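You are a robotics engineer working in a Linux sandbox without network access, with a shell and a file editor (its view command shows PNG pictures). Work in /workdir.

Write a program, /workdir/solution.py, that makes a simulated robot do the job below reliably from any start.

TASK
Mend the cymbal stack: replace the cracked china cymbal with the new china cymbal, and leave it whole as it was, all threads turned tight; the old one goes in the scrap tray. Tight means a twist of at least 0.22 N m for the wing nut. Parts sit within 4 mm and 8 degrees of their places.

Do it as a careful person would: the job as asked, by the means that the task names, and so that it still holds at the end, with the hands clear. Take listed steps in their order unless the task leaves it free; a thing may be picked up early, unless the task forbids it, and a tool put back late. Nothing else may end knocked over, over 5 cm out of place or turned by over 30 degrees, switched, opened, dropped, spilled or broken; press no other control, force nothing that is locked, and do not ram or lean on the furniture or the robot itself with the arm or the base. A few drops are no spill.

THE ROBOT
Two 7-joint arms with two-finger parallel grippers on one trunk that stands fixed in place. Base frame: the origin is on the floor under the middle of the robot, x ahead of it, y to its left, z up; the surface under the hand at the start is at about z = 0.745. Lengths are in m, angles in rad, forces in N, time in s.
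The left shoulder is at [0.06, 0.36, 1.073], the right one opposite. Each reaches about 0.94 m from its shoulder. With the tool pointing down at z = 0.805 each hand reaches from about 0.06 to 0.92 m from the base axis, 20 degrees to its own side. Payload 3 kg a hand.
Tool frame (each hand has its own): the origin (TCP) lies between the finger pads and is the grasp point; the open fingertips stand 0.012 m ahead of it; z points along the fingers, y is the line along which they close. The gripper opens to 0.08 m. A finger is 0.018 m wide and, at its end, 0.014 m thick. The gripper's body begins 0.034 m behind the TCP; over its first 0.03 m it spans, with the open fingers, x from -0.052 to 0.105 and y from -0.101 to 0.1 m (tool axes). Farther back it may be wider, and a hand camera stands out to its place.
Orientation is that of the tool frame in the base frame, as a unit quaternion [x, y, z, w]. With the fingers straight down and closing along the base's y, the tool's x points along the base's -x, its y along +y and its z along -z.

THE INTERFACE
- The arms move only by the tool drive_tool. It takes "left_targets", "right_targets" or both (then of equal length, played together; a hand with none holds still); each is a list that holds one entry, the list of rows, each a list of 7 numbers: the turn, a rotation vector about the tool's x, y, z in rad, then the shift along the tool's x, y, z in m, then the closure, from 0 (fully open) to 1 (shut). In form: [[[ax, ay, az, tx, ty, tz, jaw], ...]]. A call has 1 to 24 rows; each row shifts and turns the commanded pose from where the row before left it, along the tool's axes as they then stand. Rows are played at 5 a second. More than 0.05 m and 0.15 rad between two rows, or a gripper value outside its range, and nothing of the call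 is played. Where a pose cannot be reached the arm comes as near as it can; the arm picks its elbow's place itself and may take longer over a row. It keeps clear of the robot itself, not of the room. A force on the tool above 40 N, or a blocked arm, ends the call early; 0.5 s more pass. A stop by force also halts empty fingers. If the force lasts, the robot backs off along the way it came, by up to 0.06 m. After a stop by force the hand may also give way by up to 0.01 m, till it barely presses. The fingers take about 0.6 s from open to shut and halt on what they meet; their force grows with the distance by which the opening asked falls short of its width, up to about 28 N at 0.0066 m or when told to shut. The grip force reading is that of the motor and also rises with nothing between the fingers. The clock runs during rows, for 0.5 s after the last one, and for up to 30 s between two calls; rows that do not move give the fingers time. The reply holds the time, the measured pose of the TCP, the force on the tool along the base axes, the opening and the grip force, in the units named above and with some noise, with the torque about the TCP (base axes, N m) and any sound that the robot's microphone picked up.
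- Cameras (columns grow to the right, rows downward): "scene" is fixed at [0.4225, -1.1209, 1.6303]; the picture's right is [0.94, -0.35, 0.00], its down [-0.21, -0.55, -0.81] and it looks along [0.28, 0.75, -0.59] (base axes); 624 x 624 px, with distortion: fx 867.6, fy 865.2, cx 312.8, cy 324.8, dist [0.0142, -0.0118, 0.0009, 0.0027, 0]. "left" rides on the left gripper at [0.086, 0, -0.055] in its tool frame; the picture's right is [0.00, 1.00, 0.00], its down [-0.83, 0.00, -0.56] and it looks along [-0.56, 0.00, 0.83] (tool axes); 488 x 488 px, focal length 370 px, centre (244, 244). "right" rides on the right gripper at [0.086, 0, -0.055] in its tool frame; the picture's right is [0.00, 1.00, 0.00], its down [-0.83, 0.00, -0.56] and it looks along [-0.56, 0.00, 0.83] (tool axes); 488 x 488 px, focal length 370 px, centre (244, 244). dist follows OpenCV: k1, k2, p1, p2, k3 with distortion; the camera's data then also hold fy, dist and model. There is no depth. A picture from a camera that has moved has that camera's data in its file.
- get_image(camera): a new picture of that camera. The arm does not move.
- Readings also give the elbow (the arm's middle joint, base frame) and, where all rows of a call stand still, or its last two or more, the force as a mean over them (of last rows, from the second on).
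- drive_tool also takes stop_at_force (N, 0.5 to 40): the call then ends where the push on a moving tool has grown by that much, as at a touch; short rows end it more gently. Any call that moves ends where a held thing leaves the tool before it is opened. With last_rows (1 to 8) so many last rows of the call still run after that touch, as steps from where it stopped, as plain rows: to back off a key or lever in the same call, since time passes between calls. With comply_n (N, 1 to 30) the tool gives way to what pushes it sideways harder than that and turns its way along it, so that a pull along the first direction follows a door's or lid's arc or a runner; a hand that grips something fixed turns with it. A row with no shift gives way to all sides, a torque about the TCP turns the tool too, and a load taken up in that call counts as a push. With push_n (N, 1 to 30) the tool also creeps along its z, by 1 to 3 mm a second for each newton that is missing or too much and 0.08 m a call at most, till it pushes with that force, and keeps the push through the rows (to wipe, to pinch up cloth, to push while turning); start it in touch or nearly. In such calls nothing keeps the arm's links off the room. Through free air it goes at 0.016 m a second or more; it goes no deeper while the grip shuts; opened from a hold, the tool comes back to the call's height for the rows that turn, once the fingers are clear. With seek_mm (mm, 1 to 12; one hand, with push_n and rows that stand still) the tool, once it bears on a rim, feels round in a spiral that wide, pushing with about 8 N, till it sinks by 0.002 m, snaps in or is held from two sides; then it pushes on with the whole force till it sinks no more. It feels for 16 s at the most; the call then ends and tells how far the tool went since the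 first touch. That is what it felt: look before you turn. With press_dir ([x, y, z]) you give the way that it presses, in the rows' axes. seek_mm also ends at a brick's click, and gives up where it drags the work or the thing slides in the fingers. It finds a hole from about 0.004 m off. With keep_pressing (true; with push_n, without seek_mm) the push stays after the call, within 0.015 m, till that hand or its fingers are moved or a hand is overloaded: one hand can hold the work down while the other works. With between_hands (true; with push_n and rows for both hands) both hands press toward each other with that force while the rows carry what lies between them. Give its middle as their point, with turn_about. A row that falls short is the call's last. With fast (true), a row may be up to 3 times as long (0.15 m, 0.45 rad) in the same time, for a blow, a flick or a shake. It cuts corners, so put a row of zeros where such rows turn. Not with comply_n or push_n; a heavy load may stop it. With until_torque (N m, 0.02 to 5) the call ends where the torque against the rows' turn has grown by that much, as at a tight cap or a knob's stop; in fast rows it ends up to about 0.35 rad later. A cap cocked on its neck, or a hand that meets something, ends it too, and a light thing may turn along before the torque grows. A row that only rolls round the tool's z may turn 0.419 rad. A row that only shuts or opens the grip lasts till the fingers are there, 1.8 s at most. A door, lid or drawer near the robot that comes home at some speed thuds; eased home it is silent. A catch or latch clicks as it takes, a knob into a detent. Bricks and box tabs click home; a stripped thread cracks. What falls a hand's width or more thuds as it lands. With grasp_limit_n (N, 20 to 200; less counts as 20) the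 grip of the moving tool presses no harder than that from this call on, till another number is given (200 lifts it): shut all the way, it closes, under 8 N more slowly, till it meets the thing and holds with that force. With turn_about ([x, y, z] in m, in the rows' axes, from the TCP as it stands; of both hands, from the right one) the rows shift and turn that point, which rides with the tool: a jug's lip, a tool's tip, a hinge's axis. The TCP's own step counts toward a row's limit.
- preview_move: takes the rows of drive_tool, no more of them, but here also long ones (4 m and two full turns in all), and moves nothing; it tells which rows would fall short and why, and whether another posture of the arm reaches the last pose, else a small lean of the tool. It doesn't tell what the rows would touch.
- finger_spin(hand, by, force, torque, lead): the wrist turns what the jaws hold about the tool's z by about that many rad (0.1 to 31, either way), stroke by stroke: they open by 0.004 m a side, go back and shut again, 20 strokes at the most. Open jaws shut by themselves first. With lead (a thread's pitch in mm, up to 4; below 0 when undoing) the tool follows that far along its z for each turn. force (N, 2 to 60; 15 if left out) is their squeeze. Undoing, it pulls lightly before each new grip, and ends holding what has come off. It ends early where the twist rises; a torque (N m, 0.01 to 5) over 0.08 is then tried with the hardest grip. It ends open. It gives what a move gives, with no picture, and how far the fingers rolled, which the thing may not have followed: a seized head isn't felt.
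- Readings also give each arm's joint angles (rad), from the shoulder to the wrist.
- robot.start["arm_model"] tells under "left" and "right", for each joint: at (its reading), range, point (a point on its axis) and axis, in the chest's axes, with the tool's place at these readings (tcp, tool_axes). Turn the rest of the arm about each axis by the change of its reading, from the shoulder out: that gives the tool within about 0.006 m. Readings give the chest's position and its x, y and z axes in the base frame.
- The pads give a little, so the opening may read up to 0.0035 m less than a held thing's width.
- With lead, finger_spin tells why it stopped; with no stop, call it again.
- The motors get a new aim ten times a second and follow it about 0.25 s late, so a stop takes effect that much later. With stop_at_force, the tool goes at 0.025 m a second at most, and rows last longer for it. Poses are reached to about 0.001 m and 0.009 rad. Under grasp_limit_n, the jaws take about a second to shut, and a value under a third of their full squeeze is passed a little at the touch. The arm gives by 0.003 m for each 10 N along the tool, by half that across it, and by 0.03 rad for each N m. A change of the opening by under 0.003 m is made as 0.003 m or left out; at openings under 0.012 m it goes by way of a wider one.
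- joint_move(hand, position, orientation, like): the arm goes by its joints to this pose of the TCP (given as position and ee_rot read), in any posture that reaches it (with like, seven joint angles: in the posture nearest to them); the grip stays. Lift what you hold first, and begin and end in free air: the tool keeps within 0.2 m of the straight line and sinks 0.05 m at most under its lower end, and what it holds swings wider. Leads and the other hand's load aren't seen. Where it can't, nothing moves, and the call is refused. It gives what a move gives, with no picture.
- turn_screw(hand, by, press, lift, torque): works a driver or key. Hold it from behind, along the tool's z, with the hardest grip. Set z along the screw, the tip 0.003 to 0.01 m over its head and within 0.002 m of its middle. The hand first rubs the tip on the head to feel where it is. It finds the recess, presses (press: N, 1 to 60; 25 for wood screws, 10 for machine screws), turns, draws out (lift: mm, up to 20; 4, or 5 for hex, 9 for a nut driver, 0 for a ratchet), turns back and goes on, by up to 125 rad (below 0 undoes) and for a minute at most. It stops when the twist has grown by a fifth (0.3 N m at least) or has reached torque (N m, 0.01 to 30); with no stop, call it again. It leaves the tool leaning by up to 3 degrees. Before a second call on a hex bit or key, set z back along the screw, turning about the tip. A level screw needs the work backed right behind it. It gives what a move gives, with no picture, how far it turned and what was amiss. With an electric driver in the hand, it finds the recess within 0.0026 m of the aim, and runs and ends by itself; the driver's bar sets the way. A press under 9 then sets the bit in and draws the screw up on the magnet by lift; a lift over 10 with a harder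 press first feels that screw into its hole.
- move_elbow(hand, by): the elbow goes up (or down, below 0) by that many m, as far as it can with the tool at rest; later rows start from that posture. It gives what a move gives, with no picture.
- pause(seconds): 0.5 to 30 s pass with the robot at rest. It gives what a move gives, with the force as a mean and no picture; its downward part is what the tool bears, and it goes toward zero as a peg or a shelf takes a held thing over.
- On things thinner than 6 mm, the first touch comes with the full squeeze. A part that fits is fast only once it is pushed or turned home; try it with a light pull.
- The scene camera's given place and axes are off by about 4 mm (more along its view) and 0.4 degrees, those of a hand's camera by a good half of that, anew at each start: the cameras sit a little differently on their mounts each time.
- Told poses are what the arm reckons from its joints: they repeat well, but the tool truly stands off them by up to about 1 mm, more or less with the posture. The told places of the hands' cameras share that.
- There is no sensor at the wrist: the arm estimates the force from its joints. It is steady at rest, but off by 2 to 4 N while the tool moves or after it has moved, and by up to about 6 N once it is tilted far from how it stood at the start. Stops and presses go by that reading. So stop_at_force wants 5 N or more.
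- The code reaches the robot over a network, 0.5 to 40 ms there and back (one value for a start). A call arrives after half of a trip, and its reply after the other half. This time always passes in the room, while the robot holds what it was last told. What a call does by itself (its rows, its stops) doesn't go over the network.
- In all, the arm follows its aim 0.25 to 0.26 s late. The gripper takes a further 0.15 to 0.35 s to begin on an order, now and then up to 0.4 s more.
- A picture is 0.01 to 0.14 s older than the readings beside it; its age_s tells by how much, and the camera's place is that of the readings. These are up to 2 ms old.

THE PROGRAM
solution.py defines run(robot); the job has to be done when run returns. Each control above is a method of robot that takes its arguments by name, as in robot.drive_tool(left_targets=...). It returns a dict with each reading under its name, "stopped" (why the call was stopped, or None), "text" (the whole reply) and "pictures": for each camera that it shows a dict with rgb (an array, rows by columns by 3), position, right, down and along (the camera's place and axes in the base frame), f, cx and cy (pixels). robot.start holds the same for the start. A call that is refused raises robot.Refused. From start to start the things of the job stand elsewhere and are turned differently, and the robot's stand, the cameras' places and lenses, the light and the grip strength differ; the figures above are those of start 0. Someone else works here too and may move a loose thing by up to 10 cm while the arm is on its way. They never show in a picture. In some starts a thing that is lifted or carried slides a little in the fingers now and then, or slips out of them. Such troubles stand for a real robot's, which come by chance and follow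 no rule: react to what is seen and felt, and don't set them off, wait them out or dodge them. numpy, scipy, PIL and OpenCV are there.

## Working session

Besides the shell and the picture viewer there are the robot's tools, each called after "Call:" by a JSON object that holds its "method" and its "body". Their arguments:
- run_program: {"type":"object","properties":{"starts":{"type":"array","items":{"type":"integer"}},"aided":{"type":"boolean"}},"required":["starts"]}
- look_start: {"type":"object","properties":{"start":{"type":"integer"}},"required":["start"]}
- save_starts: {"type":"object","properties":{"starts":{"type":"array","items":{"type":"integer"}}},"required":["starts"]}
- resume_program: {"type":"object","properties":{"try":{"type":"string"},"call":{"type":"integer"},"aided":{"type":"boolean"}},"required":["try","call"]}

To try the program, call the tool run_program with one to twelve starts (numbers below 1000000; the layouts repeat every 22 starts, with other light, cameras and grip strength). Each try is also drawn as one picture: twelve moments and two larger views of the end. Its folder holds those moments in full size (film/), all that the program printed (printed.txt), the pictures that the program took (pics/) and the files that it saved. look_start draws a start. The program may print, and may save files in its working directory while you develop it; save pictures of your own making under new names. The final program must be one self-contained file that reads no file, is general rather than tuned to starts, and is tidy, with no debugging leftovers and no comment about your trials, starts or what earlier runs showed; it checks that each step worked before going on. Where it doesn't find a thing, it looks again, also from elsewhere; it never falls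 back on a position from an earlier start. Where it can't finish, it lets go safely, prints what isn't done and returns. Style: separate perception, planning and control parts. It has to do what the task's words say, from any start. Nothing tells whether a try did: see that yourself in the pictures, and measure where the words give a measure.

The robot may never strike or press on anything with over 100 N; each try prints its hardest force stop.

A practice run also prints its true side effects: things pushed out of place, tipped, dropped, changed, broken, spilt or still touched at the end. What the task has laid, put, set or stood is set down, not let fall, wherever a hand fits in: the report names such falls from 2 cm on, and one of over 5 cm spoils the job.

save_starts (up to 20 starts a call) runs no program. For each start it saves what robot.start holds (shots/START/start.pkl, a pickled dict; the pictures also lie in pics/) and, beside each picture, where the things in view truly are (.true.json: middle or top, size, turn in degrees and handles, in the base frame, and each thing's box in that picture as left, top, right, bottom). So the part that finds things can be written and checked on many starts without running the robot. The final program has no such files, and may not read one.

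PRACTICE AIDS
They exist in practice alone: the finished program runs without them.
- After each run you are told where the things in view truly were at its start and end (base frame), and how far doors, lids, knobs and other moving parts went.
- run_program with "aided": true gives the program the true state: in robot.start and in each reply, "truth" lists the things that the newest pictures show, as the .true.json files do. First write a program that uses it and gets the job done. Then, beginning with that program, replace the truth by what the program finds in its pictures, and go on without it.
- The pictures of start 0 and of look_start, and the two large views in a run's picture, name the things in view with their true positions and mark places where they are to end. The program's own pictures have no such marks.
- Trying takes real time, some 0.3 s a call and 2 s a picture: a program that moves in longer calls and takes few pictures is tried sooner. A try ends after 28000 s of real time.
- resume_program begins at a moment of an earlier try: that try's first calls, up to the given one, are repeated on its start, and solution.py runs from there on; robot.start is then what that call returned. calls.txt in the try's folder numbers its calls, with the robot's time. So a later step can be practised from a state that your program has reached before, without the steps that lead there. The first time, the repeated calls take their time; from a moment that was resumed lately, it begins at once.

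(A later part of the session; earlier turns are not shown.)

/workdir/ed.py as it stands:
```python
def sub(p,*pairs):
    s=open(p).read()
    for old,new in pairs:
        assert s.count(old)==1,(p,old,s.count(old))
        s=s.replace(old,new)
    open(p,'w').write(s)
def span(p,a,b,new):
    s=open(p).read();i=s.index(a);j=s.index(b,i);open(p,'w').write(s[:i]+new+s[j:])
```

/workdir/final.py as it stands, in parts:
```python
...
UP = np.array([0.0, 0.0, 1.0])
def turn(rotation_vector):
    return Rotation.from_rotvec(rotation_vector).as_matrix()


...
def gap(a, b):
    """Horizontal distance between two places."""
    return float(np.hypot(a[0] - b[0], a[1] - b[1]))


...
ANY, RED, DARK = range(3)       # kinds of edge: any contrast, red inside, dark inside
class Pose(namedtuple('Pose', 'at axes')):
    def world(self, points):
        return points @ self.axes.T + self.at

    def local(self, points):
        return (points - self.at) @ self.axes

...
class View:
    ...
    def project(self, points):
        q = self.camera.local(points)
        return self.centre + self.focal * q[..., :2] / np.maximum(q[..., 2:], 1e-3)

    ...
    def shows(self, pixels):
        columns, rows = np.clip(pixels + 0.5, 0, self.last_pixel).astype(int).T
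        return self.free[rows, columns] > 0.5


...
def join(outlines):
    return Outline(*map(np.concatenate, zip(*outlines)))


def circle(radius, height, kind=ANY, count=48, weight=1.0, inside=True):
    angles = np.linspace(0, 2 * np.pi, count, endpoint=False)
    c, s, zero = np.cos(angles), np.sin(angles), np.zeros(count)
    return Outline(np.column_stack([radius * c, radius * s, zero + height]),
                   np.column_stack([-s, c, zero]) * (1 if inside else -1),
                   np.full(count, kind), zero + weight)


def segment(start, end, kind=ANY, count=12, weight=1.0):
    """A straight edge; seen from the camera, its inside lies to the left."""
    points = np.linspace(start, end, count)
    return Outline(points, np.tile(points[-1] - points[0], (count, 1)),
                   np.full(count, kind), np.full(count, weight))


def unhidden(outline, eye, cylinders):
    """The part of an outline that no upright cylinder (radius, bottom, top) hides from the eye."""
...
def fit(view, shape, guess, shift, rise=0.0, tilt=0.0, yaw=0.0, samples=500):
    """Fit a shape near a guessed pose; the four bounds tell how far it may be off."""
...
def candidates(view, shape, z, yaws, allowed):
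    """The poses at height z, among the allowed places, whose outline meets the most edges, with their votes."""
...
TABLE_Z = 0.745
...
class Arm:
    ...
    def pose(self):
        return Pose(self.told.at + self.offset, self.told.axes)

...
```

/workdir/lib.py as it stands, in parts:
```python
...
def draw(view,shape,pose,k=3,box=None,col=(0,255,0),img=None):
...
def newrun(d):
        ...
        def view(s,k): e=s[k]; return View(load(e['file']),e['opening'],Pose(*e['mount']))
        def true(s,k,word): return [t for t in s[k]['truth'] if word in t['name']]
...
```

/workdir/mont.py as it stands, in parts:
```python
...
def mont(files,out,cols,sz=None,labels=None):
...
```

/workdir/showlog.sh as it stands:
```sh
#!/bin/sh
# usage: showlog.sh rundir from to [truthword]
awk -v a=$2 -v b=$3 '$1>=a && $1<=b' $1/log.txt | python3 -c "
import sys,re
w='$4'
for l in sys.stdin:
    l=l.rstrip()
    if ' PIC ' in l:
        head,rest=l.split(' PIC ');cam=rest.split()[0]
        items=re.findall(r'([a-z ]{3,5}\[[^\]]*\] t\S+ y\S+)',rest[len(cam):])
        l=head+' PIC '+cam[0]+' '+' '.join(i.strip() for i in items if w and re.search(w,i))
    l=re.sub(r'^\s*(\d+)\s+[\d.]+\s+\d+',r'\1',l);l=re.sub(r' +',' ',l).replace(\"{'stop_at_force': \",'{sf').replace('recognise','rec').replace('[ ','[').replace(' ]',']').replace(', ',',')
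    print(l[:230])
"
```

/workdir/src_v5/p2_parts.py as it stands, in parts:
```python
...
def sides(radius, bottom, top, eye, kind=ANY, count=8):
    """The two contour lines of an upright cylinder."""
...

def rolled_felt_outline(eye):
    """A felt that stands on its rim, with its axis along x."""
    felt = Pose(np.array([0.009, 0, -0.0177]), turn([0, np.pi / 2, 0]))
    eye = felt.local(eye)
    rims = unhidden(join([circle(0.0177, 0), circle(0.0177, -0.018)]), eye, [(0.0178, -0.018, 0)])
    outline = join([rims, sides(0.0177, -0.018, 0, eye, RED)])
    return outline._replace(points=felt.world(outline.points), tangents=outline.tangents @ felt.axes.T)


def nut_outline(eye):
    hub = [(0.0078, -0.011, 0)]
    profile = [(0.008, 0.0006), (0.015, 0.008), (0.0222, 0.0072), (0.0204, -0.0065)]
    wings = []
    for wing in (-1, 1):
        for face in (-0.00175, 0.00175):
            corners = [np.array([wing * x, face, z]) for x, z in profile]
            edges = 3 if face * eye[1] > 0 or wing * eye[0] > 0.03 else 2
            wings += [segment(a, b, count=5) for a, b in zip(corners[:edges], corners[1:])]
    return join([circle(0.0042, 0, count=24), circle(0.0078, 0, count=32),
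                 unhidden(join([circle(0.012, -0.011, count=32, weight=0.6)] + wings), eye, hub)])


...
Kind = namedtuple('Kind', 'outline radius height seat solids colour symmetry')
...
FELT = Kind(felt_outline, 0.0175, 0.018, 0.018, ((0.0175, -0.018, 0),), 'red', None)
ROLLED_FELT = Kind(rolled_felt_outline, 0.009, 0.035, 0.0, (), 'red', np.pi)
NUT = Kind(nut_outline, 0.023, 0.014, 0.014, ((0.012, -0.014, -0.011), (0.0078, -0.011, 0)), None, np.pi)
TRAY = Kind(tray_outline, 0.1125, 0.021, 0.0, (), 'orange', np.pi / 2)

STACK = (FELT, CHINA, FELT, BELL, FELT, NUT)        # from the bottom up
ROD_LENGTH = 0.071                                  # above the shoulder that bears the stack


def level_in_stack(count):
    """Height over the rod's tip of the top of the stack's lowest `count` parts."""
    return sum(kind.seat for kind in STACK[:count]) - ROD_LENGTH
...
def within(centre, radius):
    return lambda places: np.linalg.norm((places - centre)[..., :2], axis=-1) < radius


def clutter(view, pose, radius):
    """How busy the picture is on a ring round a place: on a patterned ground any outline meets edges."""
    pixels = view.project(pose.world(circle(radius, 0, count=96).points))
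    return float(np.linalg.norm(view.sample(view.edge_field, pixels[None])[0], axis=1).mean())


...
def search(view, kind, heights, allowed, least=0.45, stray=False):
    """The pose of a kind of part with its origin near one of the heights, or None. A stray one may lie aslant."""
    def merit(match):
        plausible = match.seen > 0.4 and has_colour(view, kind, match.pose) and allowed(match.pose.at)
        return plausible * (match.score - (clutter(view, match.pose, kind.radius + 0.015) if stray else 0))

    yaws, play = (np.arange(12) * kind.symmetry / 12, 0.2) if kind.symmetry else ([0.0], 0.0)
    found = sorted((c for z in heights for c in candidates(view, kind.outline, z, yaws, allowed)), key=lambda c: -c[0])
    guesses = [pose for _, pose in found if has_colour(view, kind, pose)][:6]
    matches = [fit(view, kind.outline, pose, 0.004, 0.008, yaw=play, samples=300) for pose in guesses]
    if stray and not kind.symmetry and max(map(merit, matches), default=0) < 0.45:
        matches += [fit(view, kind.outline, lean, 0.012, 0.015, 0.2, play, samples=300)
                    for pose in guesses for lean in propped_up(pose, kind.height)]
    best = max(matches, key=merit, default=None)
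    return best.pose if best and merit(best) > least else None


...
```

```bash
cd /workdir; ./showlog.sh runs/037_start119 368 440 | sed 's/ Mz [-0-9.]*//; s/ j \[[^]]*\]//' | cut -c1-170 | grep -v "PIC\|free_hand" | head -110
```

```text
368 fit rec [745.2 399.8 757.2] d [0.7 -0.2 -1.8] tilt 0.0 yaw -179 score 0.61 seen 1.00 tier 0
368 swing 0.0
368 >> reach_round wing nut
369 l 1 [741.2 400.1 841.6] y-3.09 F [-0.1,0.8,-0.1] w 0.0595 0.0
370 l 24 [744.4 400.5 841.5] y-0.33 F [-0.7,2.9,-0.4] w 0.0595 0.1
371 l 4 [744.9 400. 841.8] y0.02 F [-1.7,0.9,-0.8] w 0.0595 0.1
372 l 18 [744.9 400.1 759.9] y0.02 F [0.2,1.5,1.3] w 0.0595 0.1 {sf8}
373 fit rec [744.6 399.7 758.9] d [-0.7 -0.1 1.7] tilt 0.0 yaw 180 score 0.70 seen 1.00 tier 0
374 l 2 [743.9 400.3 762.8] y-0.01 F [-0.7,-0.2,-0.7] w 0.0595 0.1 {sf8}
375 l 1 [743.9 400.2 762.8] y-0.01 F [-0.8,-0.1,-0.8] w 0.0141 23.8
375 >> lift wing nut
376 l 10 [744. 400.6 803.4] y-0.01 F [-1.7,-1.2,-0.4] w 0.0141 23.4 {sf10}
377 fit held [745.9 400.2 799.1] d [1. 0.1 -0.7] tilt 0.5 yaw 180 score 0.65 seen 0.81 tier 0
377 >> thread_on wing nut
377 >> aim_at_rod wing nut
378 l 12 [759.8 287.2 861.4] y-0.01 F [-2.3,2.5,0.5] w 0.0 17.6 ['stopped in row 5 (left hand): the held thing left the tool; the commanded pose is now the ']
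379 !! SETBACK the wing nut has slipped out of the fingers
380 l 1 [759.6 287.6 861.3] y-0.00 F [-0.7,1.9,-0.8] w 0.0598 0.1
381 l 12 [760.2 287.4 915.9] y-0.00 F [-0.5,3.1,-1.7] w 0.0598 0.1 {sf12}
381 >> put_on_nut
381 >> fetch wing nut
381 >> sight_stack
382 l 24 [776.7 134.2 915.8] y-2.80 F [0.3,1.1,-1.7] w 0.0598 0.1
383 l 8 [781.6 96.2 915.9] y-3.49 F [2.6,0.6,-0.5] w 0.0598 0.1
384 fit rec_rod [786.2 94.4 866.5] d [-0.2 0.2 0.] tilt 0.0 yaw 0 score 0.63 seen 0.93
384 fit rec_rod [786.3 94.2 866.5] d [0.2 -0.3 0.] tilt 0.0 yaw 0 score 0.68 seen 1.00
384 >> locate wing nut
385 l 9 [755.2 287.5 838.3] y-3.24 F [0.1,0.3,-0.8] w 0.0598 0.1
386 fit rec [759.1 279.5 756.7] d [-1.5 -7.2 -2.3] tilt 0.0 yaw -13 score 0.11 seen 1.00 tier 0 NONE
387 l 8 [720.2 290.8 1045.5] y-3.24 F [0.7,-1.3,-0.1] w 0.0598 0.1
388 search 0.023 None
389 l 5 [740.1 208.6 1044.8] y-3.36 F [1.9,0.8,-0.5] w 0.0598 0.1
390 search 0.023 None
391 l 9 [720.4 445.7 1043.8] y-3.01 F [0.4,0.6,-1.0] w 0.0598 0.1
392 search 0.023 None
393 l 10 [581.2 211.1 1044.9] y-3.42 F [1.2,0.9,-3.3] w 0.0598 0.1
394 search 0.023 None
395 l 9 [520.5 443.9 1044.9] y-2.97 F [-0.9,0.0,-1.0] w 0.0598 0.1
396 search 0.023 (array([784.8,493.7,758.1]),165,0)
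397 l 12 [780.7 493.4 837.9] y-2.97 F [2.3,-0.1,-1.8] w 0.0598 0.2
398 fit rec [790.9 499. 759.9] d [6.1 5.3 1.8] tilt 0.0 yaw -165 score 0.48 seen 1.00 tier 0
398 swing 0.0
398 >> reach_round wing nut
399 l 1 [780.6 493.4 838.] y-2.97 F [2.0,0.1,-1.7] w 0.0598 0.1
400 l 24 [789.2 498.8 838.4] y-0.18 F [-0.5,-0.1,-1.1] w 0.0598 0.0
401 l 6 [791. 499.3 838.4] y0.27 F [-1.5,1.6,0.3] w 0.0598 0.1
402 l 16 [790.8 499.7 763.5] y0.27 F [0.9,0.6,-0.6] w 0.0598 0.1 {sf8}
403 fit rec [793.1 502.8 762.6] d [2.2 3.9 2.7] tilt 0.0 yaw -133 score 0.29 seen 1.00 tier 0 NONE
403 !! SETBACK the wing nut is not between the fingers
404 l 24 [791.6 500. 881.] y0.27 F [-0.9,0.4,-0.9] w 0.0598 0.1 {sf12}
405 l 8 [791.3 499.8 915.] y0.27 F [-2.3,1.5,-1.8] w 0.0598 0.1 {sf12}
405 >> put_on_nut
405 >> fetch wing nut
405 >> sight_stack
406 l 24 [784.1 197.2 916.8] y-2.55 F [1.1,0.4,-0.6] w 0.0598 0.0
407 l 10 [781.9 96. 917.7] y-3.50 F [0.3,-1.5,0.3] w 0.0598 0.2
408 fit rec_rod [785.9 94.5 866.5] d [-0.5 0.4 0.] tilt 0.0 yaw 0 score 0.62 seen 0.94
408 fit rec_rod [786.1 94.3 866.5] d [0.3 -0.3 0.] tilt 0.0 yaw 0 score 0.71 seen 1.00
408 >> locate wing nut
409 l 15 [785.2 498.6 839.] y-2.95 F [1.8,-0.1,-0.3] w 0.0598 0.0
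410 fit rec [784.1 504.1 764.5] d [-6.9 5.1 4.6] tilt 0.0 yaw -154 score 0.49 seen 1.00 tier 0
410 swing 0.0
410 >> reach_round wing nut
411 l 1 [785.2 498.5 839.1] y-2.95 F [1.9,0.3,0.0] w 0.0598 0.0
412 l 24 [784.5 503.6 838.8] y-0.12 F [-1.4,1.1,-0.1] w 0.0598 0.1
413 l 7 [783.6 504.5 838.8] y0.46 F [-2.4,0.8,-0.7] w 0.0598 0.0
414 l 16 [784.2 504.7 767.5] y0.45 F [-1.1,1.4,0.6] w 0.0598 0.0 {sf8}
415 fit rec [789.9 508.6 771.4] d [5.9 4.5 6.9] tilt 8.5 yaw -152 score 0.36 seen 0.87 tier 1
416 l 4 [789.7 510.2 775.4] y0.49 F [-0.6,-0.5,-0.6] w 0.0598 0.0 {sf8}
417 l 1 [789.8 510.1 775.3] y0.49 F [-0.6,-0.2,-0.3] w 0.0 18.0
417 !! SETBACK the grip on the wing nut is not as wide as it should be
418 l 1 [789.8 510.1 775.2] y0.49 F [-0.3,-0.3,-0.3] w 0.0602 0.1
419 l 24 [789.8 508.3 894.2] y0.49 F [1.2,1.8,-0.4] w 0.0602 0.1 {sf12}
420 l 5 [789.7 508.6 914.6] y0.49 F [-1.3,1.8,0.9] w 0.0602 0.1 {sf12}
420 >> put_on_nut
420 >> fetch wing nut
420 >> sight_stack
421 l 24 [783.9 208.9 915.6] y-2.41 F [1.3,1.5,-0.4] w 0.0602 0.1
422 l 11 [780.7 96. 915.7] y-3.49 F [0.6,1.4,-1.3] w 0.0602 0.0
423 fit rec_rod [785.8 94.2 866.5] d [-0.3 -0.1 0.] tilt 0.0 yaw 0 score 0.63 seen 0.94
423 fit rec_rod [786.1 93.9 866.5] d [0.2 -0.3 0.] tilt 0.0 yaw 0 score 0.68 seen 1.00
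423 >> locate wing nut
424 l 15 [786.6 508.6 851.1] y-2.94 F [0.2,1.1,-0.2] w 0.0602 0.2
425 fit rec [788.8 513.9 766.4] d [-1.2 5.3 -5.] tilt 8.5 yaw -167 score 0.48 seen 1.00 tier 0
425 swing 0.0
425 >> reach_round wing nut
426 l 1 [786.6 508.5 851.1] y-2.94 F [0.3,1.2,-0.1] w 0.0573 0.1
427 l 24 [788.4 513.6 851.9] y-0.22 F [-0.7,1.7,-0.4] w 0.0573 0.0
428 l 6 [788.9 514.4 851.3] y0.23 F [-1.6,-1.2,-1.3] w 0.0573 0.0
429 l 18 [787.3 515.2 770.3] y0.23 F [-3.0,-0.2,0.0] w 0.0573 0.0 {sf8}
430 fit rec [787.1 510.5 766.8] d [-1.6 -3.5 0.4] tilt 8.5 yaw -179 score 0.46 seen 1.00 tier 0
431 l 3 [787.1 511.5 770.4] y0.02 F [-1.3,0.4,-0.6] w 0.0573 0.1 {sf8}
432 l 1 [787.2 511.5 770.4] y0.02 F [-1.1,0.6,-0.3] w 0.0 18.3
432 !! SETBACK the grip on the wing nut is not as wide as it should be
433 l 1 [787.2 511.5 770.4] y0.02 F [-1.2,0.5,-0.3] w 0.0602 0.1
434 l 24 [787. 511.7 889.8] y0.02 F [-0.4,2.1,-0.9] w 0.0602 0.0 {sf12}
435 l 6 [786.9 511.7 915.2] y0.02 F [-1.2,0.4,-1.8] w 0.0602 0.1 {sf12}
435 >> put_on_nut
435 >> fetch wing nut
435 >> sight_stack
436 l 24 [782.1 178.7 916.6] y-2.80 F [-0.5,2.5,-1.1] w 0.0602 0.0
437 l 8 [780. 95.4 916.1] y-3.49 F [0.3,-0.6,-1.8] w 0.0602 0.1
438 fit rec_rod [786.1 94.5 866.5] d [-0. 0.6 0.] tilt 0.0 yaw 0 score 0.63 seen 0.95
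438 fit rec_rod [786.3 94.2 866.5] d [0.3 -0.3 0.] tilt 0.0 yaw 0 score 0.70 seen 1.00
438 >> locate wing nut
439 l 15 [783.4 510. 846.8] y-2.94 F [0.7,0.6,-1.0] w 0.0602 0.1
440 fit rec [779.7 518. 765.9] d [-7.4 7.5 -0.9] tilt 8.5 yaw 178 score 0.53 seen 1.00 tier 0
440 swing 0.0
440 >> reach_round wing nut
```

View /workdir/runs/037_start119/film.png

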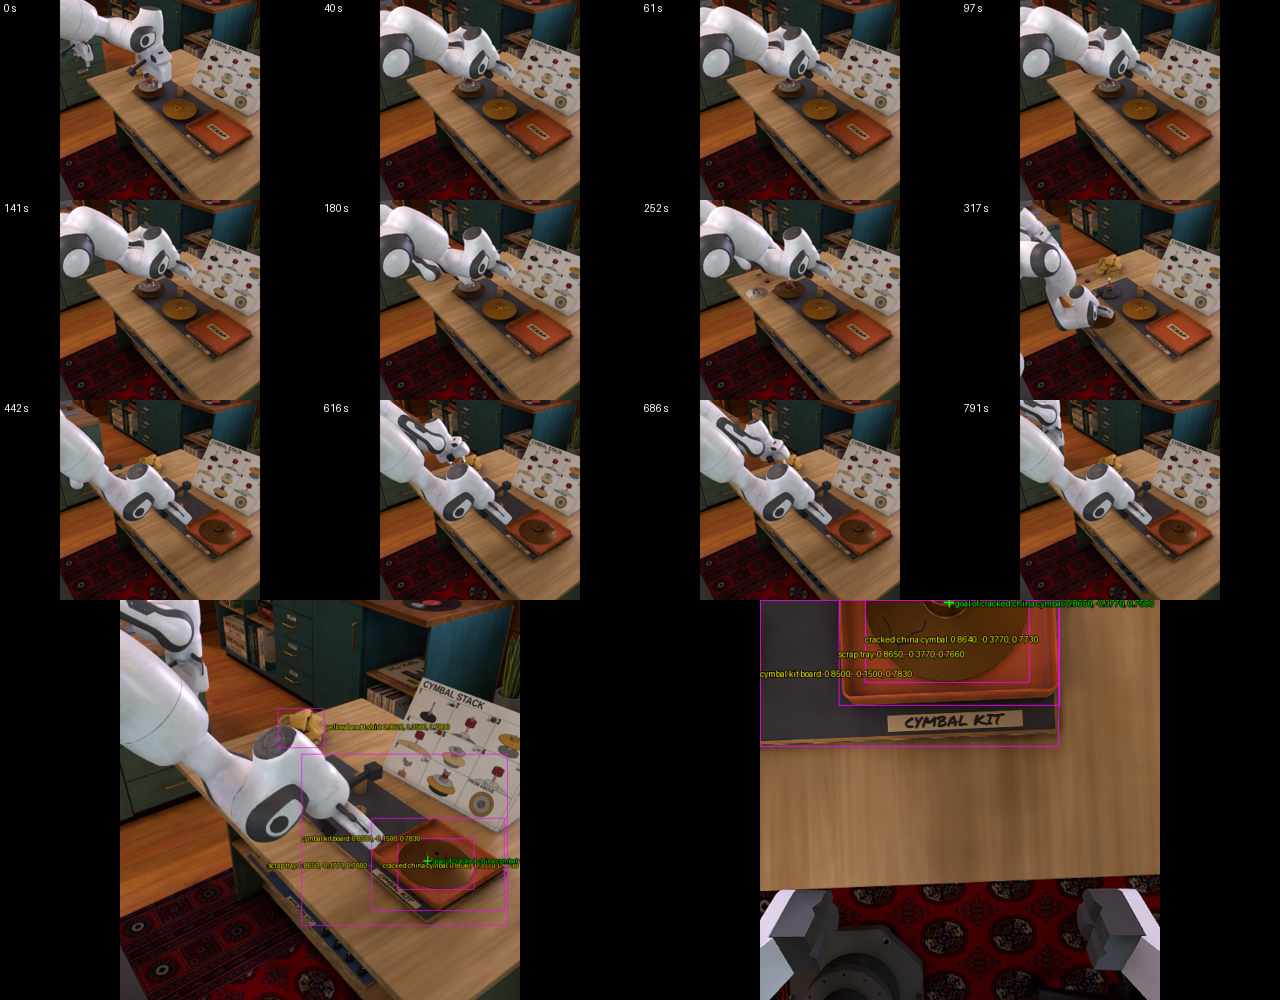

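```bash
cd /workdir; ls runs/037_start119/pics | grep png | tail -32 | tr '\n' ' '; cat mont.py; cat lib.py | head -50
```

```text
409_left.png 412_left.png 417_left.png 421_left.png 423_left.png 429_left.png 431_left.png 433_left.png 435_left.png 437_left.png 439_left.png 442_left.png 444_left.png 449_left.png 455_left.png 457_left.png 462_left.png 471_left.png 473_left.png 478_left.png 487_left.png 489_left.png 494_left.png 504_left.png 506_left.png 511_left.png 521_left.png 523_left.png 528_left.png 539_left.png 542_left.png 547_left.png import sys
from PIL import Image, ImageDraw
def mont(files,out,cols,sz=None,labels=None):
    ims=[Image.open(f).convert('RGB') if isinstance(f,str) else Image.fromarray(f) for f in files]
    if sz: ims=[i.resize((sz,int(sz*i.size[1]/i.size[0])),Image.LANCZOS) for i in ims]
    w,h=max(i.size[0] for i in ims),max(i.size[1] for i in ims)
    rows=(len(ims)+cols-1)//cols
    M=Image.new('RGB',(w*cols,h*rows))
    for k,i in enumerate(ims):
        M.paste(i,((k%cols)*w,(k//cols)*h))
        if labels: ImageDraw.Draw(M).text(((k%cols)*w+3,(k//cols)*h+3),str(labels[k]),fill=(0,255,0))
    M.save(out)
import glob
_src=''.join(open(f).read() for f in sorted(glob.glob('/workdir/src/p[0-3]*.py')))
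exec(compile(_src,'lib','exec'))
from dev import load,mont,truth
import re,json,os,time
np.set_printoptions(precision=2,suppress=True,linewidth=170)
def draw(view,shape,pose,k=3,box=None,col=(0,255,0),img=None):
    o=shape(pose.local(view.camera.at));px=view.project(pose.world(o.points));sh=view.shows(px)
    a=cv2.resize(view.rgb.astype(np.uint8),None,fx=k,fy=k,interpolation=cv2.INTER_CUBIC) if img is None else img
    for p,s in zip(px,sh):
        cv2.circle(a,tuple(int(v*16) for v in ((p+.5)*k-.5)),18,col if s else (0,0,255),-1,cv2.LINE_AA,4)
    if box is not None:
        c=view.project(pose.at) if np.isscalar(box) else np.array(box[:2]);h=box if np.isscalar(box) else box[2]
        a=cv2.getRectSubPix(a,(2*h*k,2*h*k),(float(int(c[0]*k)),float(int(c[1]*k))))
    return a
def oldrun(d,mountpic=None):
    """pictures of an exploration run with opening and truth"""
    w={'l':0.08,'r':0.08};seq=[]
    for l in open(d+'/printed.txt'):
        m=re.match(r'([lr]) .* w ([\d.]+) ',l)
        if m: w[m[1]]=float(m[2])
        if 'TRUTH' in l: seq.append((dict(w),eval(l.split('TRUTH')[1])))
    fs=[f for f in sorted(glob.glob(d+'/pics/*.png')) if '/000_' not in f]
    assert len(fs)==len(seq),(len(fs),len(seq))
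    s=int(d.split('start')[1]);M={k:find_mount(load(f'shots/{s}/pics/000_{k}'))[0] for k in ('left','right')}
    out=[]
    for f,(w,t) in zip(fs,seq):
        k='left' if 'left' in f else 'right'
        out.append((os.path.basename(f)[:-4],View(load(f),w[k[0]],M[k]),t))
    return out
def newrun(d):
    import pickle
    v=pickle.load(open(d+'/views.pkl','rb'))
    fs=sorted([f for f in glob.glob(d+'/pics/*.png') if '/000_' not in f],key=lambda f:int(os.path.basename(f).split('_')[0]))
    assert len(fs)>=len(v),(len(fs),len(v))
    class R(dict):
        def view(s,k): e=s[k]; return View(load(e['file']),e['opening'],Pose(*e['mount']))
        def true(s,k,word): return [t for t in s[k]['truth'] if word in t['name']]
    r=R(v)
    for k,f in zip(sorted(v),fs): r[k]['file']=f
    return r
```

```bash
cd /workdir; python3 - <<'EOF'
from lib import *
r=newrun('runs/037_start119')
ks=[379,386,388,392,396,398,403,410]
mont([r[k]['file'] for k in ks],'m1.png',4,400,ks)
EOF
```

```text
(no output)
```

View /workdir/m1.png

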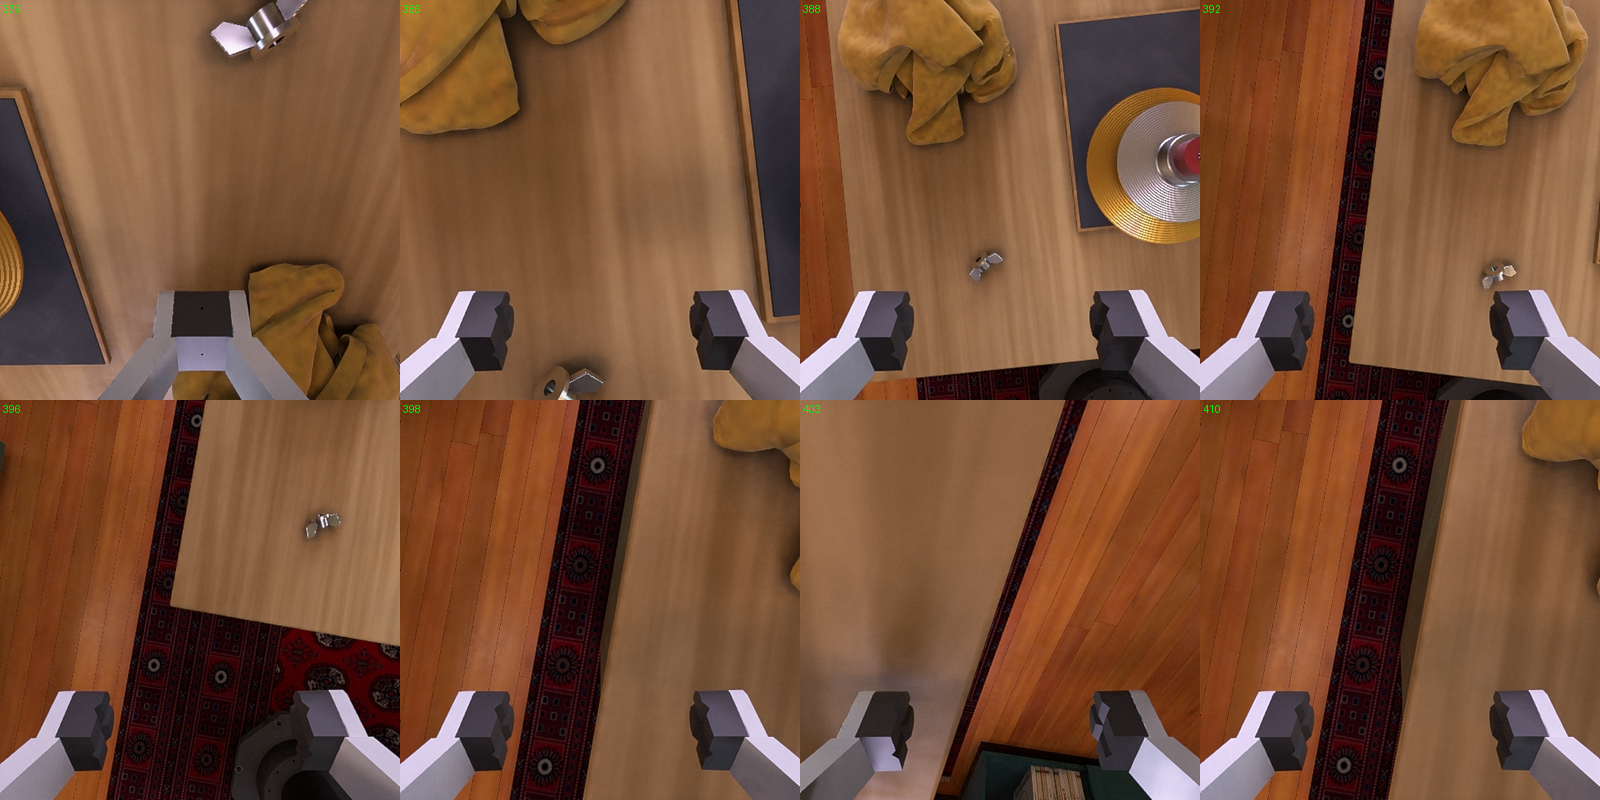

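```bash
cd /workdir; grep -l "wing \[[^]]*\] t1[01][0-9]" runs/*/log.txt; python3 - <<'EOF'
from ed import sub, span
span('src/p2_parts.py','def rolled_felt_outline(eye):','def nut_outline(eye):','''def placed(shape, pose):
    """A shape that has this pose in another frame."""
    def outline(eye):
        own = shape(pose.local(eye))
        return own._replace(points=pose.world(own.points), tangents=own.tangents @ pose.axes.T)
    return outline


def felt_from_the_side(eye):
    rims = unhidden(join([circle(0.0177, 0), circle(0.0177, -0.018)]), eye, [(0.0178, -0.018, 0)])
    return join([rims, sides(0.0177, -0.018, 0, eye, RED)])


WING = [(0.008, 0.0006), (0.015, 0.008), (0.0222, 0.0072), (0.0204, -0.0065), (0.011, -0.009)]      # (x, z)


def nut_from_the_side(eye):
    wings = [segment((wing * x, 0.00175, z), (wing * next_x, 0.00175, next_z), count=8)
             for wing in (-1, 1) for (x, z), (next_x, next_z) in zip(WING, WING[1:])]
    rims = [circle(0.0078, 0, count=32), circle(0.012, -0.011), circle(0.012, -0.014)]
    return unhidden(join(wings + rims), eye, [(0.0078, -0.011, 0), (0.012, -0.014, -0.011)])


''')
sub('src/p2_parts.py',
("""    profile = [(0.008, 0.0006), (0.015, 0.008), (0.0222, 0.0072), (0.0204, -0.0065)]
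""",""),
("for x, z in profile]","for x, z in WING]"),
("""ROLLED_FELT = Kind(rolled_felt_outline, 0.009, 0.035, 0.0, (), 'red', np.pi)
""",""),
("""TRAY = Kind(tray_outline, 0.1125, 0.021, 0.0, (), 'orange', np.pi / 2)
""","""TRAY = Kind(tray_outline, 0.1125, 0.021, 0.0, (), 'orange', np.pi / 2)

# A felt on its rim and a nut on its flange and wings: the origin is the highest point, the part's top faces along x.
ROLLED_FELT = Kind(placed(felt_from_the_side, Pose(np.array([0.009, 0, -0.0177]), turn([0, np.pi / 2, 0]))),
                   0.009, 0.035, 0.0, (), 'red', np.pi)
TIPPED_NUT = Kind(placed(nut_from_the_side, Pose(np.array([0.0088, 0, -0.0162]), turn([0, 1.94, 0]) @ turn(UP * np.pi / 2))),
                  0.026, 0.0235, 0.0, (), None, 2 * np.pi)
"""),
("""    yaws, play = (np.arange(12) * kind.symmetry / 12, 0.2) if kind.symmetry else ([0.0], 0.0)
""","""    yaws, play = (np.arange(0, kind.symmetry, min(kind.symmetry, np.pi) / 12), 0.2) if kind.symmetry else ([0.0], 0.0)
"""))
EOF
python3 - <<'EOF'
from lib import *
r=newrun('runs/037_start119'); ims=[]
for k in [379,386,388,392,396]:
    v=r.view(k); t=time.time()
    p=search(v,TIPPED_NUT,[TABLE_Z+0.0235],within(np.array([0.7,0.33,0]),0.12),0.1,stray=True)
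    if p is None: print(k,None); continue
    m=fit(v,TIPPED_NUT.outline,p,0.002,0.002,0,0.1)
    print(k,p.at*1000,np.degrees(p.yaw),m.score,m.seen,clutter(v,p,0.04),time.time()-t)
    b=70 if k<388 else 35
    ims.append(draw(v,TIPPED_NUT.outline,p,k=int(210/b),box=b))
mont(ims,'m1.png',3)
EOF
```

```text
runs/026_start39/log.txt
runs/026_start44/log.txt
runs/036_start64/log.txt
379 [691.28 319.71 767.09] -143.79293273895132 0.5363322742118205 0.8258064516075755 0.014787517488002777 2.1026899814605713
386 [694.2  319.94 769.54] -148.11780595927755 0.5893055150326814 0.5359477124147978 0.01680278591811657 1.8120050430297852
388 [693.5  319.27 774.08] -146.3929671698774 0.5546417992638379 0.9999999999935898 0.0500342957675457 0.840233325958252
392 [692.86 322.03 772.56] -145.57546792463356 0.5916556852456846 0.9999999999935485 0.04859286546707153 0.8464152812957764
396 [675.97 324.22 769.87] -98.59769247757939 0.38642677870678477 0.9999999999936307 0.04616835340857506 0.7509236335754395
```

View /workdir/m1.png

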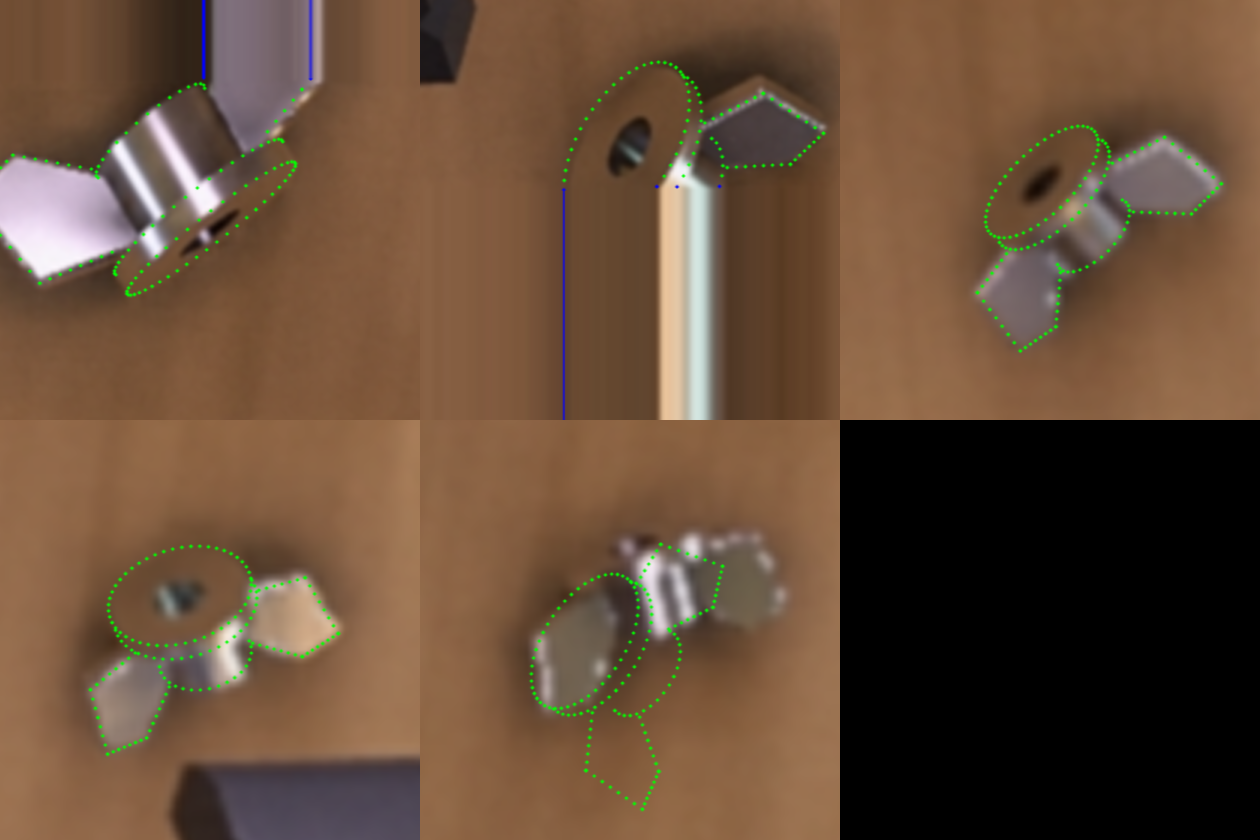

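```bash
cd /workdir; python3 - <<'EOF'
from ed import sub
sub('src/p2_parts.py',
("""    rims = [circle(0.0078, 0, count=32), circle(0.012, -0.011), circle(0.012, -0.014)]
""","""    rims = [circle(0.0078, 0, count=24), circle(0.004, -0.014, count=16),
            circle(0.012, -0.011, count=24, weight=0.6), circle(0.012, -0.014, count=24, weight=0.6)]
"""))
EOF
cat > tiptest.py <<'EOF'
from lib import *
import sys
from multiprocessing import Pool
def job(a):
    d,k,tp=a; r=newrun(d); v=r.view(k)
    c=np.array(tp['centre']); al=within(c,0.15); out=[]
    for kind,hs in ((TIPPED_NUT,TABLE_Z+np.array([0.0235,0.033])),(NUT,TABLE_Z+np.array([0.016,0.031]))):
        p=search(v,kind,hs,al,0.0,stray=True)
        if p is None: out.append('None'); continue
        m=fit(v,kind.outline,p,0.001,0.001,0,0.05)
        out.append('off %3.0f yaw %4.0f tilt %2.0f s %.2f cl %.2f'%(gap(p.at,c)*1000,np.degrees(p.yaw),np.degrees(p.tilt),m.score,clutter(v,p,kind.radius+0.015)))
    return '%s %d t%s y%s h%.2f | T %s | U %s'%(d[5:],k,tp['tilt'],tp['yaw'],v.tool.at[2]-TABLE_Z,*out)
jobs=[]
for d in ['runs/026_start39','runs/026_start44','runs/036_start64','runs/036_start68','runs/034_start58','runs/036_start65','runs/036_start67','runs/036_start69']:
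    r=newrun(d); n={}
    for k in sorted(r):
        t=r.true(k,'wing')
        if not t or r[k]['side']!='left' or t[0]['centre'][2]>0.77: continue
        v=r.view(k); px=v.project(np.array(t[0]['centre']))
        if px.min()<50 or px.max()>440 or not v.shows(px[None])[0] or r[k]['opening']<0.055: continue
        key=(t[0]['tilt']>50,round(v.tool.at[2],1),tuple(np.round(t[0]['centre'],2)))
        n[key]=n.get(key,0)+1
        if n[key]<=(3 if t[0]['tilt']>50 else 1): jobs.append((d,k,t[0]))
with Pool(4) as p:
    for s in sorted(p.map(job,jobs),key=lambda s:(' t0 ' in s,s.split()[4])): print(s)
EOF
nproc; python3 tiptest.py
```

```text
2
026_start44 121 t111 y3.0 h0.09 | T off   6 yaw   94 tilt  0 s 0.67 cl 0.04 | U off  81 yaw    0 tilt  0 s 0.33 cl 0.08
036_start64 454 t111 y-171.0 h0.28 | T off  96 yaw  -87 tilt  0 s 0.36 cl 0.15 | U off 106 yaw   25 tilt  0 s 0.32 cl 0.18
026_start39 129 t111 y138.0 h0.30 | T off 149 yaw  -91 tilt  0 s 0.38 cl 0.20 | U off 150 yaw   90 tilt  0 s 0.37 cl 0.12
026_start39 133 t111 y138.0 h0.30 | T off   9 yaw   48 tilt  0 s 0.57 cl 0.06 | U off  19 yaw  161 tilt  0 s 0.42 cl 0.08
026_start39 137 t111 y138.0 h0.30 | T off   5 yaw   48 tilt  0 s 0.75 cl 0.08 | U off   8 yaw  125 tilt  0 s 0.49 cl 0.08
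026_start44 123 t111 y3.0 h0.30 | T off   5 yaw   94 tilt  0 s 0.71 cl 0.07 | U off 130 yaw    0 tilt  0 s 0.40 cl 0.14
036_start64 456 t111 y-171.0 h0.30 | T off 101 yaw -104 tilt  0 s 0.36 cl 0.14 | U off 109 yaw   22 tilt  0 s 0.34 cl 0.17
036_start64 458 t111 y-171.0 h0.30 | T off 136 yaw  -95 tilt  0 s 0.33 cl 0.14 | U off 128 yaw   89 tilt  0 s 0.31 cl 0.17
036_start64 113 t0 y0.0 h0.02 | T off  21 yaw   75 tilt  0 s 0.26 cl 0.02 | U off   2 yaw   -0 tilt  0 s 0.56 cl 0.04
036_start68 114 t0 y-1.0 h0.02 | T off  20 yaw  -73 tilt  0 s 0.28 cl 0.02 | U off   2 yaw   -2 tilt  0 s 0.58 cl 0.04
036_start65 117 t0 y0.0 h0.02 | T off  21 yaw  -72 tilt  0 s 0.32 cl 0.01 | U off   1 yaw    0 tilt  0 s 0.71 cl 0.05
036_start67 124 t0 y0.0 h0.02 | T off  19 yaw  -75 tilt  0 s 0.31 cl 0.02 | U off   0 yaw   -0 tilt  0 s 0.67 cl 0.04
036_start69 111 t0 y0.0 h0.02 | T off   7 yaw   56 tilt  0 s 0.30 cl 0.01 | U off   2 yaw   -1 tilt  0 s 0.68 cl 0.03
034_start58 25 t0 y90.0 h0.06 | T off  52 yaw   -2 tilt  0 s 0.44 cl 0.18 | U off  26 yaw   92 tilt  0 s 0.35 cl 0.09
036_start64 428 t0 y-1.0 h0.09 | T off   3 yaw  -99 tilt  0 s 0.26 cl 0.02 | U off   2 yaw  177 tilt  0 s 0.53 cl 0.02
036_start68 614 t0 y26.0 h0.09 | T off 138 yaw  -52 tilt  0 s 0.44 cl 0.08 | U off   1 yaw   24 tilt  0 s 0.52 cl 0.03
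034_start58 10 t0 y-1.0 h0.09 | T off  36 yaw   92 tilt  0 s 0.21 cl 0.09 | U off   2 yaw  180 tilt  0 s 0.67 cl 0.15
036_start68 597 t0 y38.0 h0.10 | T off   4 yaw  127 tilt  0 s 0.30 cl 0.03 | U off   1 yaw   38 tilt  0 s 0.50 cl 0.02
034_start58 6 t0 y-1.0 h0.17 | T off 125 yaw  112 tilt  0 s 0.27 cl 0.12 | U off   1 yaw   -1 tilt  0 s 0.62 cl 0.16
036_start64 426 t0 y-1.0 h0.30 | T off 141 yaw  -91 tilt  0 s 0.49 cl 0.23 | U off   2 yaw   -1 tilt  0 s 0.53 cl 0.04
036_start68 143 t0 y-1.0 h0.30 | T off 146 yaw  -62 tilt  0 s 0.26 cl 0.13 | U off   7 yaw  177 tilt  0 s 0.56 cl 0.08
036_start68 616 t0 y26.0 h0.30 | T off 100 yaw  -89 tilt  0 s 0.33 cl 0.20 | U off   2 yaw   24 tilt  0 s 0.50 cl 0.07
034_start58 14 t0 y-1.0 h0.30 | T off  92 yaw   90 tilt  0 s 0.40 cl 0.18 | U off   2 yaw   -2 tilt  0 s 0.65 cl 0.18
036_start65 145 t0 y0.0 h0.30 | T off 125 yaw -116 tilt  0 s 0.39 cl 0.19 | U off   2 yaw    1 tilt  0 s 0.69 cl 0.08
036_start67 167 t0 y0.0 h0.30 | T off  71 yaw -108 tilt  0 s 0.29 cl 0.13 | U off   1 yaw    2 tilt  0 s 0.63 cl 0.11
```

```bash
cd /workdir; python3 - <<'EOF'
from lib import *
ims=[];lab=[]
for d,ks in (('runs/036_start64',[454,456,458,460,466]),('runs/026_start39',[129])):
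    r=newrun(d)
    for k in ks:
        v=r.view(k); t=r.true(k,'wing')[0]; c=np.array(t['centre'])
        p=search(v,TIPPED_NUT,[TABLE_Z+0.0235],within(c,0.02),0.0)
        m=fit(v,TIPPED_NUT.outline,p,0.002,0.002,0,0.1)
        cs=sorted(candidates(v,TIPPED_NUT.outline,TABLE_Z+0.0235,np.arange(24)*np.pi/12,within(c,0.15)),key=lambda c:-c[0])
        rank=[(i,round(s,2)) for i,(s,q) in enumerate(cs) if gap(q.at,c)<0.012][:2]
        print(k,v.project(c),p.at*1000,round(np.degrees(p.yaw)),round(m.score,2),'rank',rank,'top',[round(s,2) for s,_ in cs[:6]])
        ims.append(draw(v,TIPPED_NUT.outline,p,k=5,box=35))
mont(ims,'m1.png',3)
EOF
```

```text
454 [ 95.11 334.17] [723.5  386.93 771.69] -81 0.55 rank [(21, np.float64(0.2)), (27, np.float64(0.18))] top [np.float64(0.33), np.float64(0.33), np.float64(0.3), np.float64(0.29), np.float64(0.28), np.float64(0.28)]
456 [ 86.85 336.99] [724.85 369.22 767.69] 59 0.38 rank [(25, np.float64(0.18)), (33, np.float64(0.15))] top [np.float64(0.34), np.float64(0.32), np.float64(0.31), np.float64(0.31), np.float64(0.28), np.float64(0.28)]
458 [ 50.3  201.09] [719.63 386.17 770.79] -81 0.55 rank [(49, np.float64(0.13)), (52, np.float64(0.13))] top [np.float64(0.33), np.float64(0.31), np.float64(0.29), np.float64(0.28), np.float64(0.27), np.float64(0.24)]
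460 [305.95 291.87] [721.76 389.67 770.25] -76 0.45 rank [(10, np.float64(0.22)), (12, np.float64(0.22))] top [np.float64(0.3), np.float64(0.3), np.float64(0.29), np.float64(0.27), np.float64(0.27), np.float64(0.26)]
466 [336.24 108.06] [719.44 389.35 770.48] -81 0.63 rank [(0, np.float64(0.33)), (4, np.float64(0.29))] top [np.float64(0.33), np.float64(0.3), np.float64(0.3), np.float64(0.29), np.float64(0.29), np.float64(0.26)]
129 [131.83 314.32] [719.42 340.07 770.44] 46 0.61 rank [(3, np.float64(0.22)), (35, np.float64(0.13))] top [np.float64(0.31), np.float64(0.25), np.float64(0.22), np.float64(0.22), np.float64(0.21), np.float64(0.21)]
```

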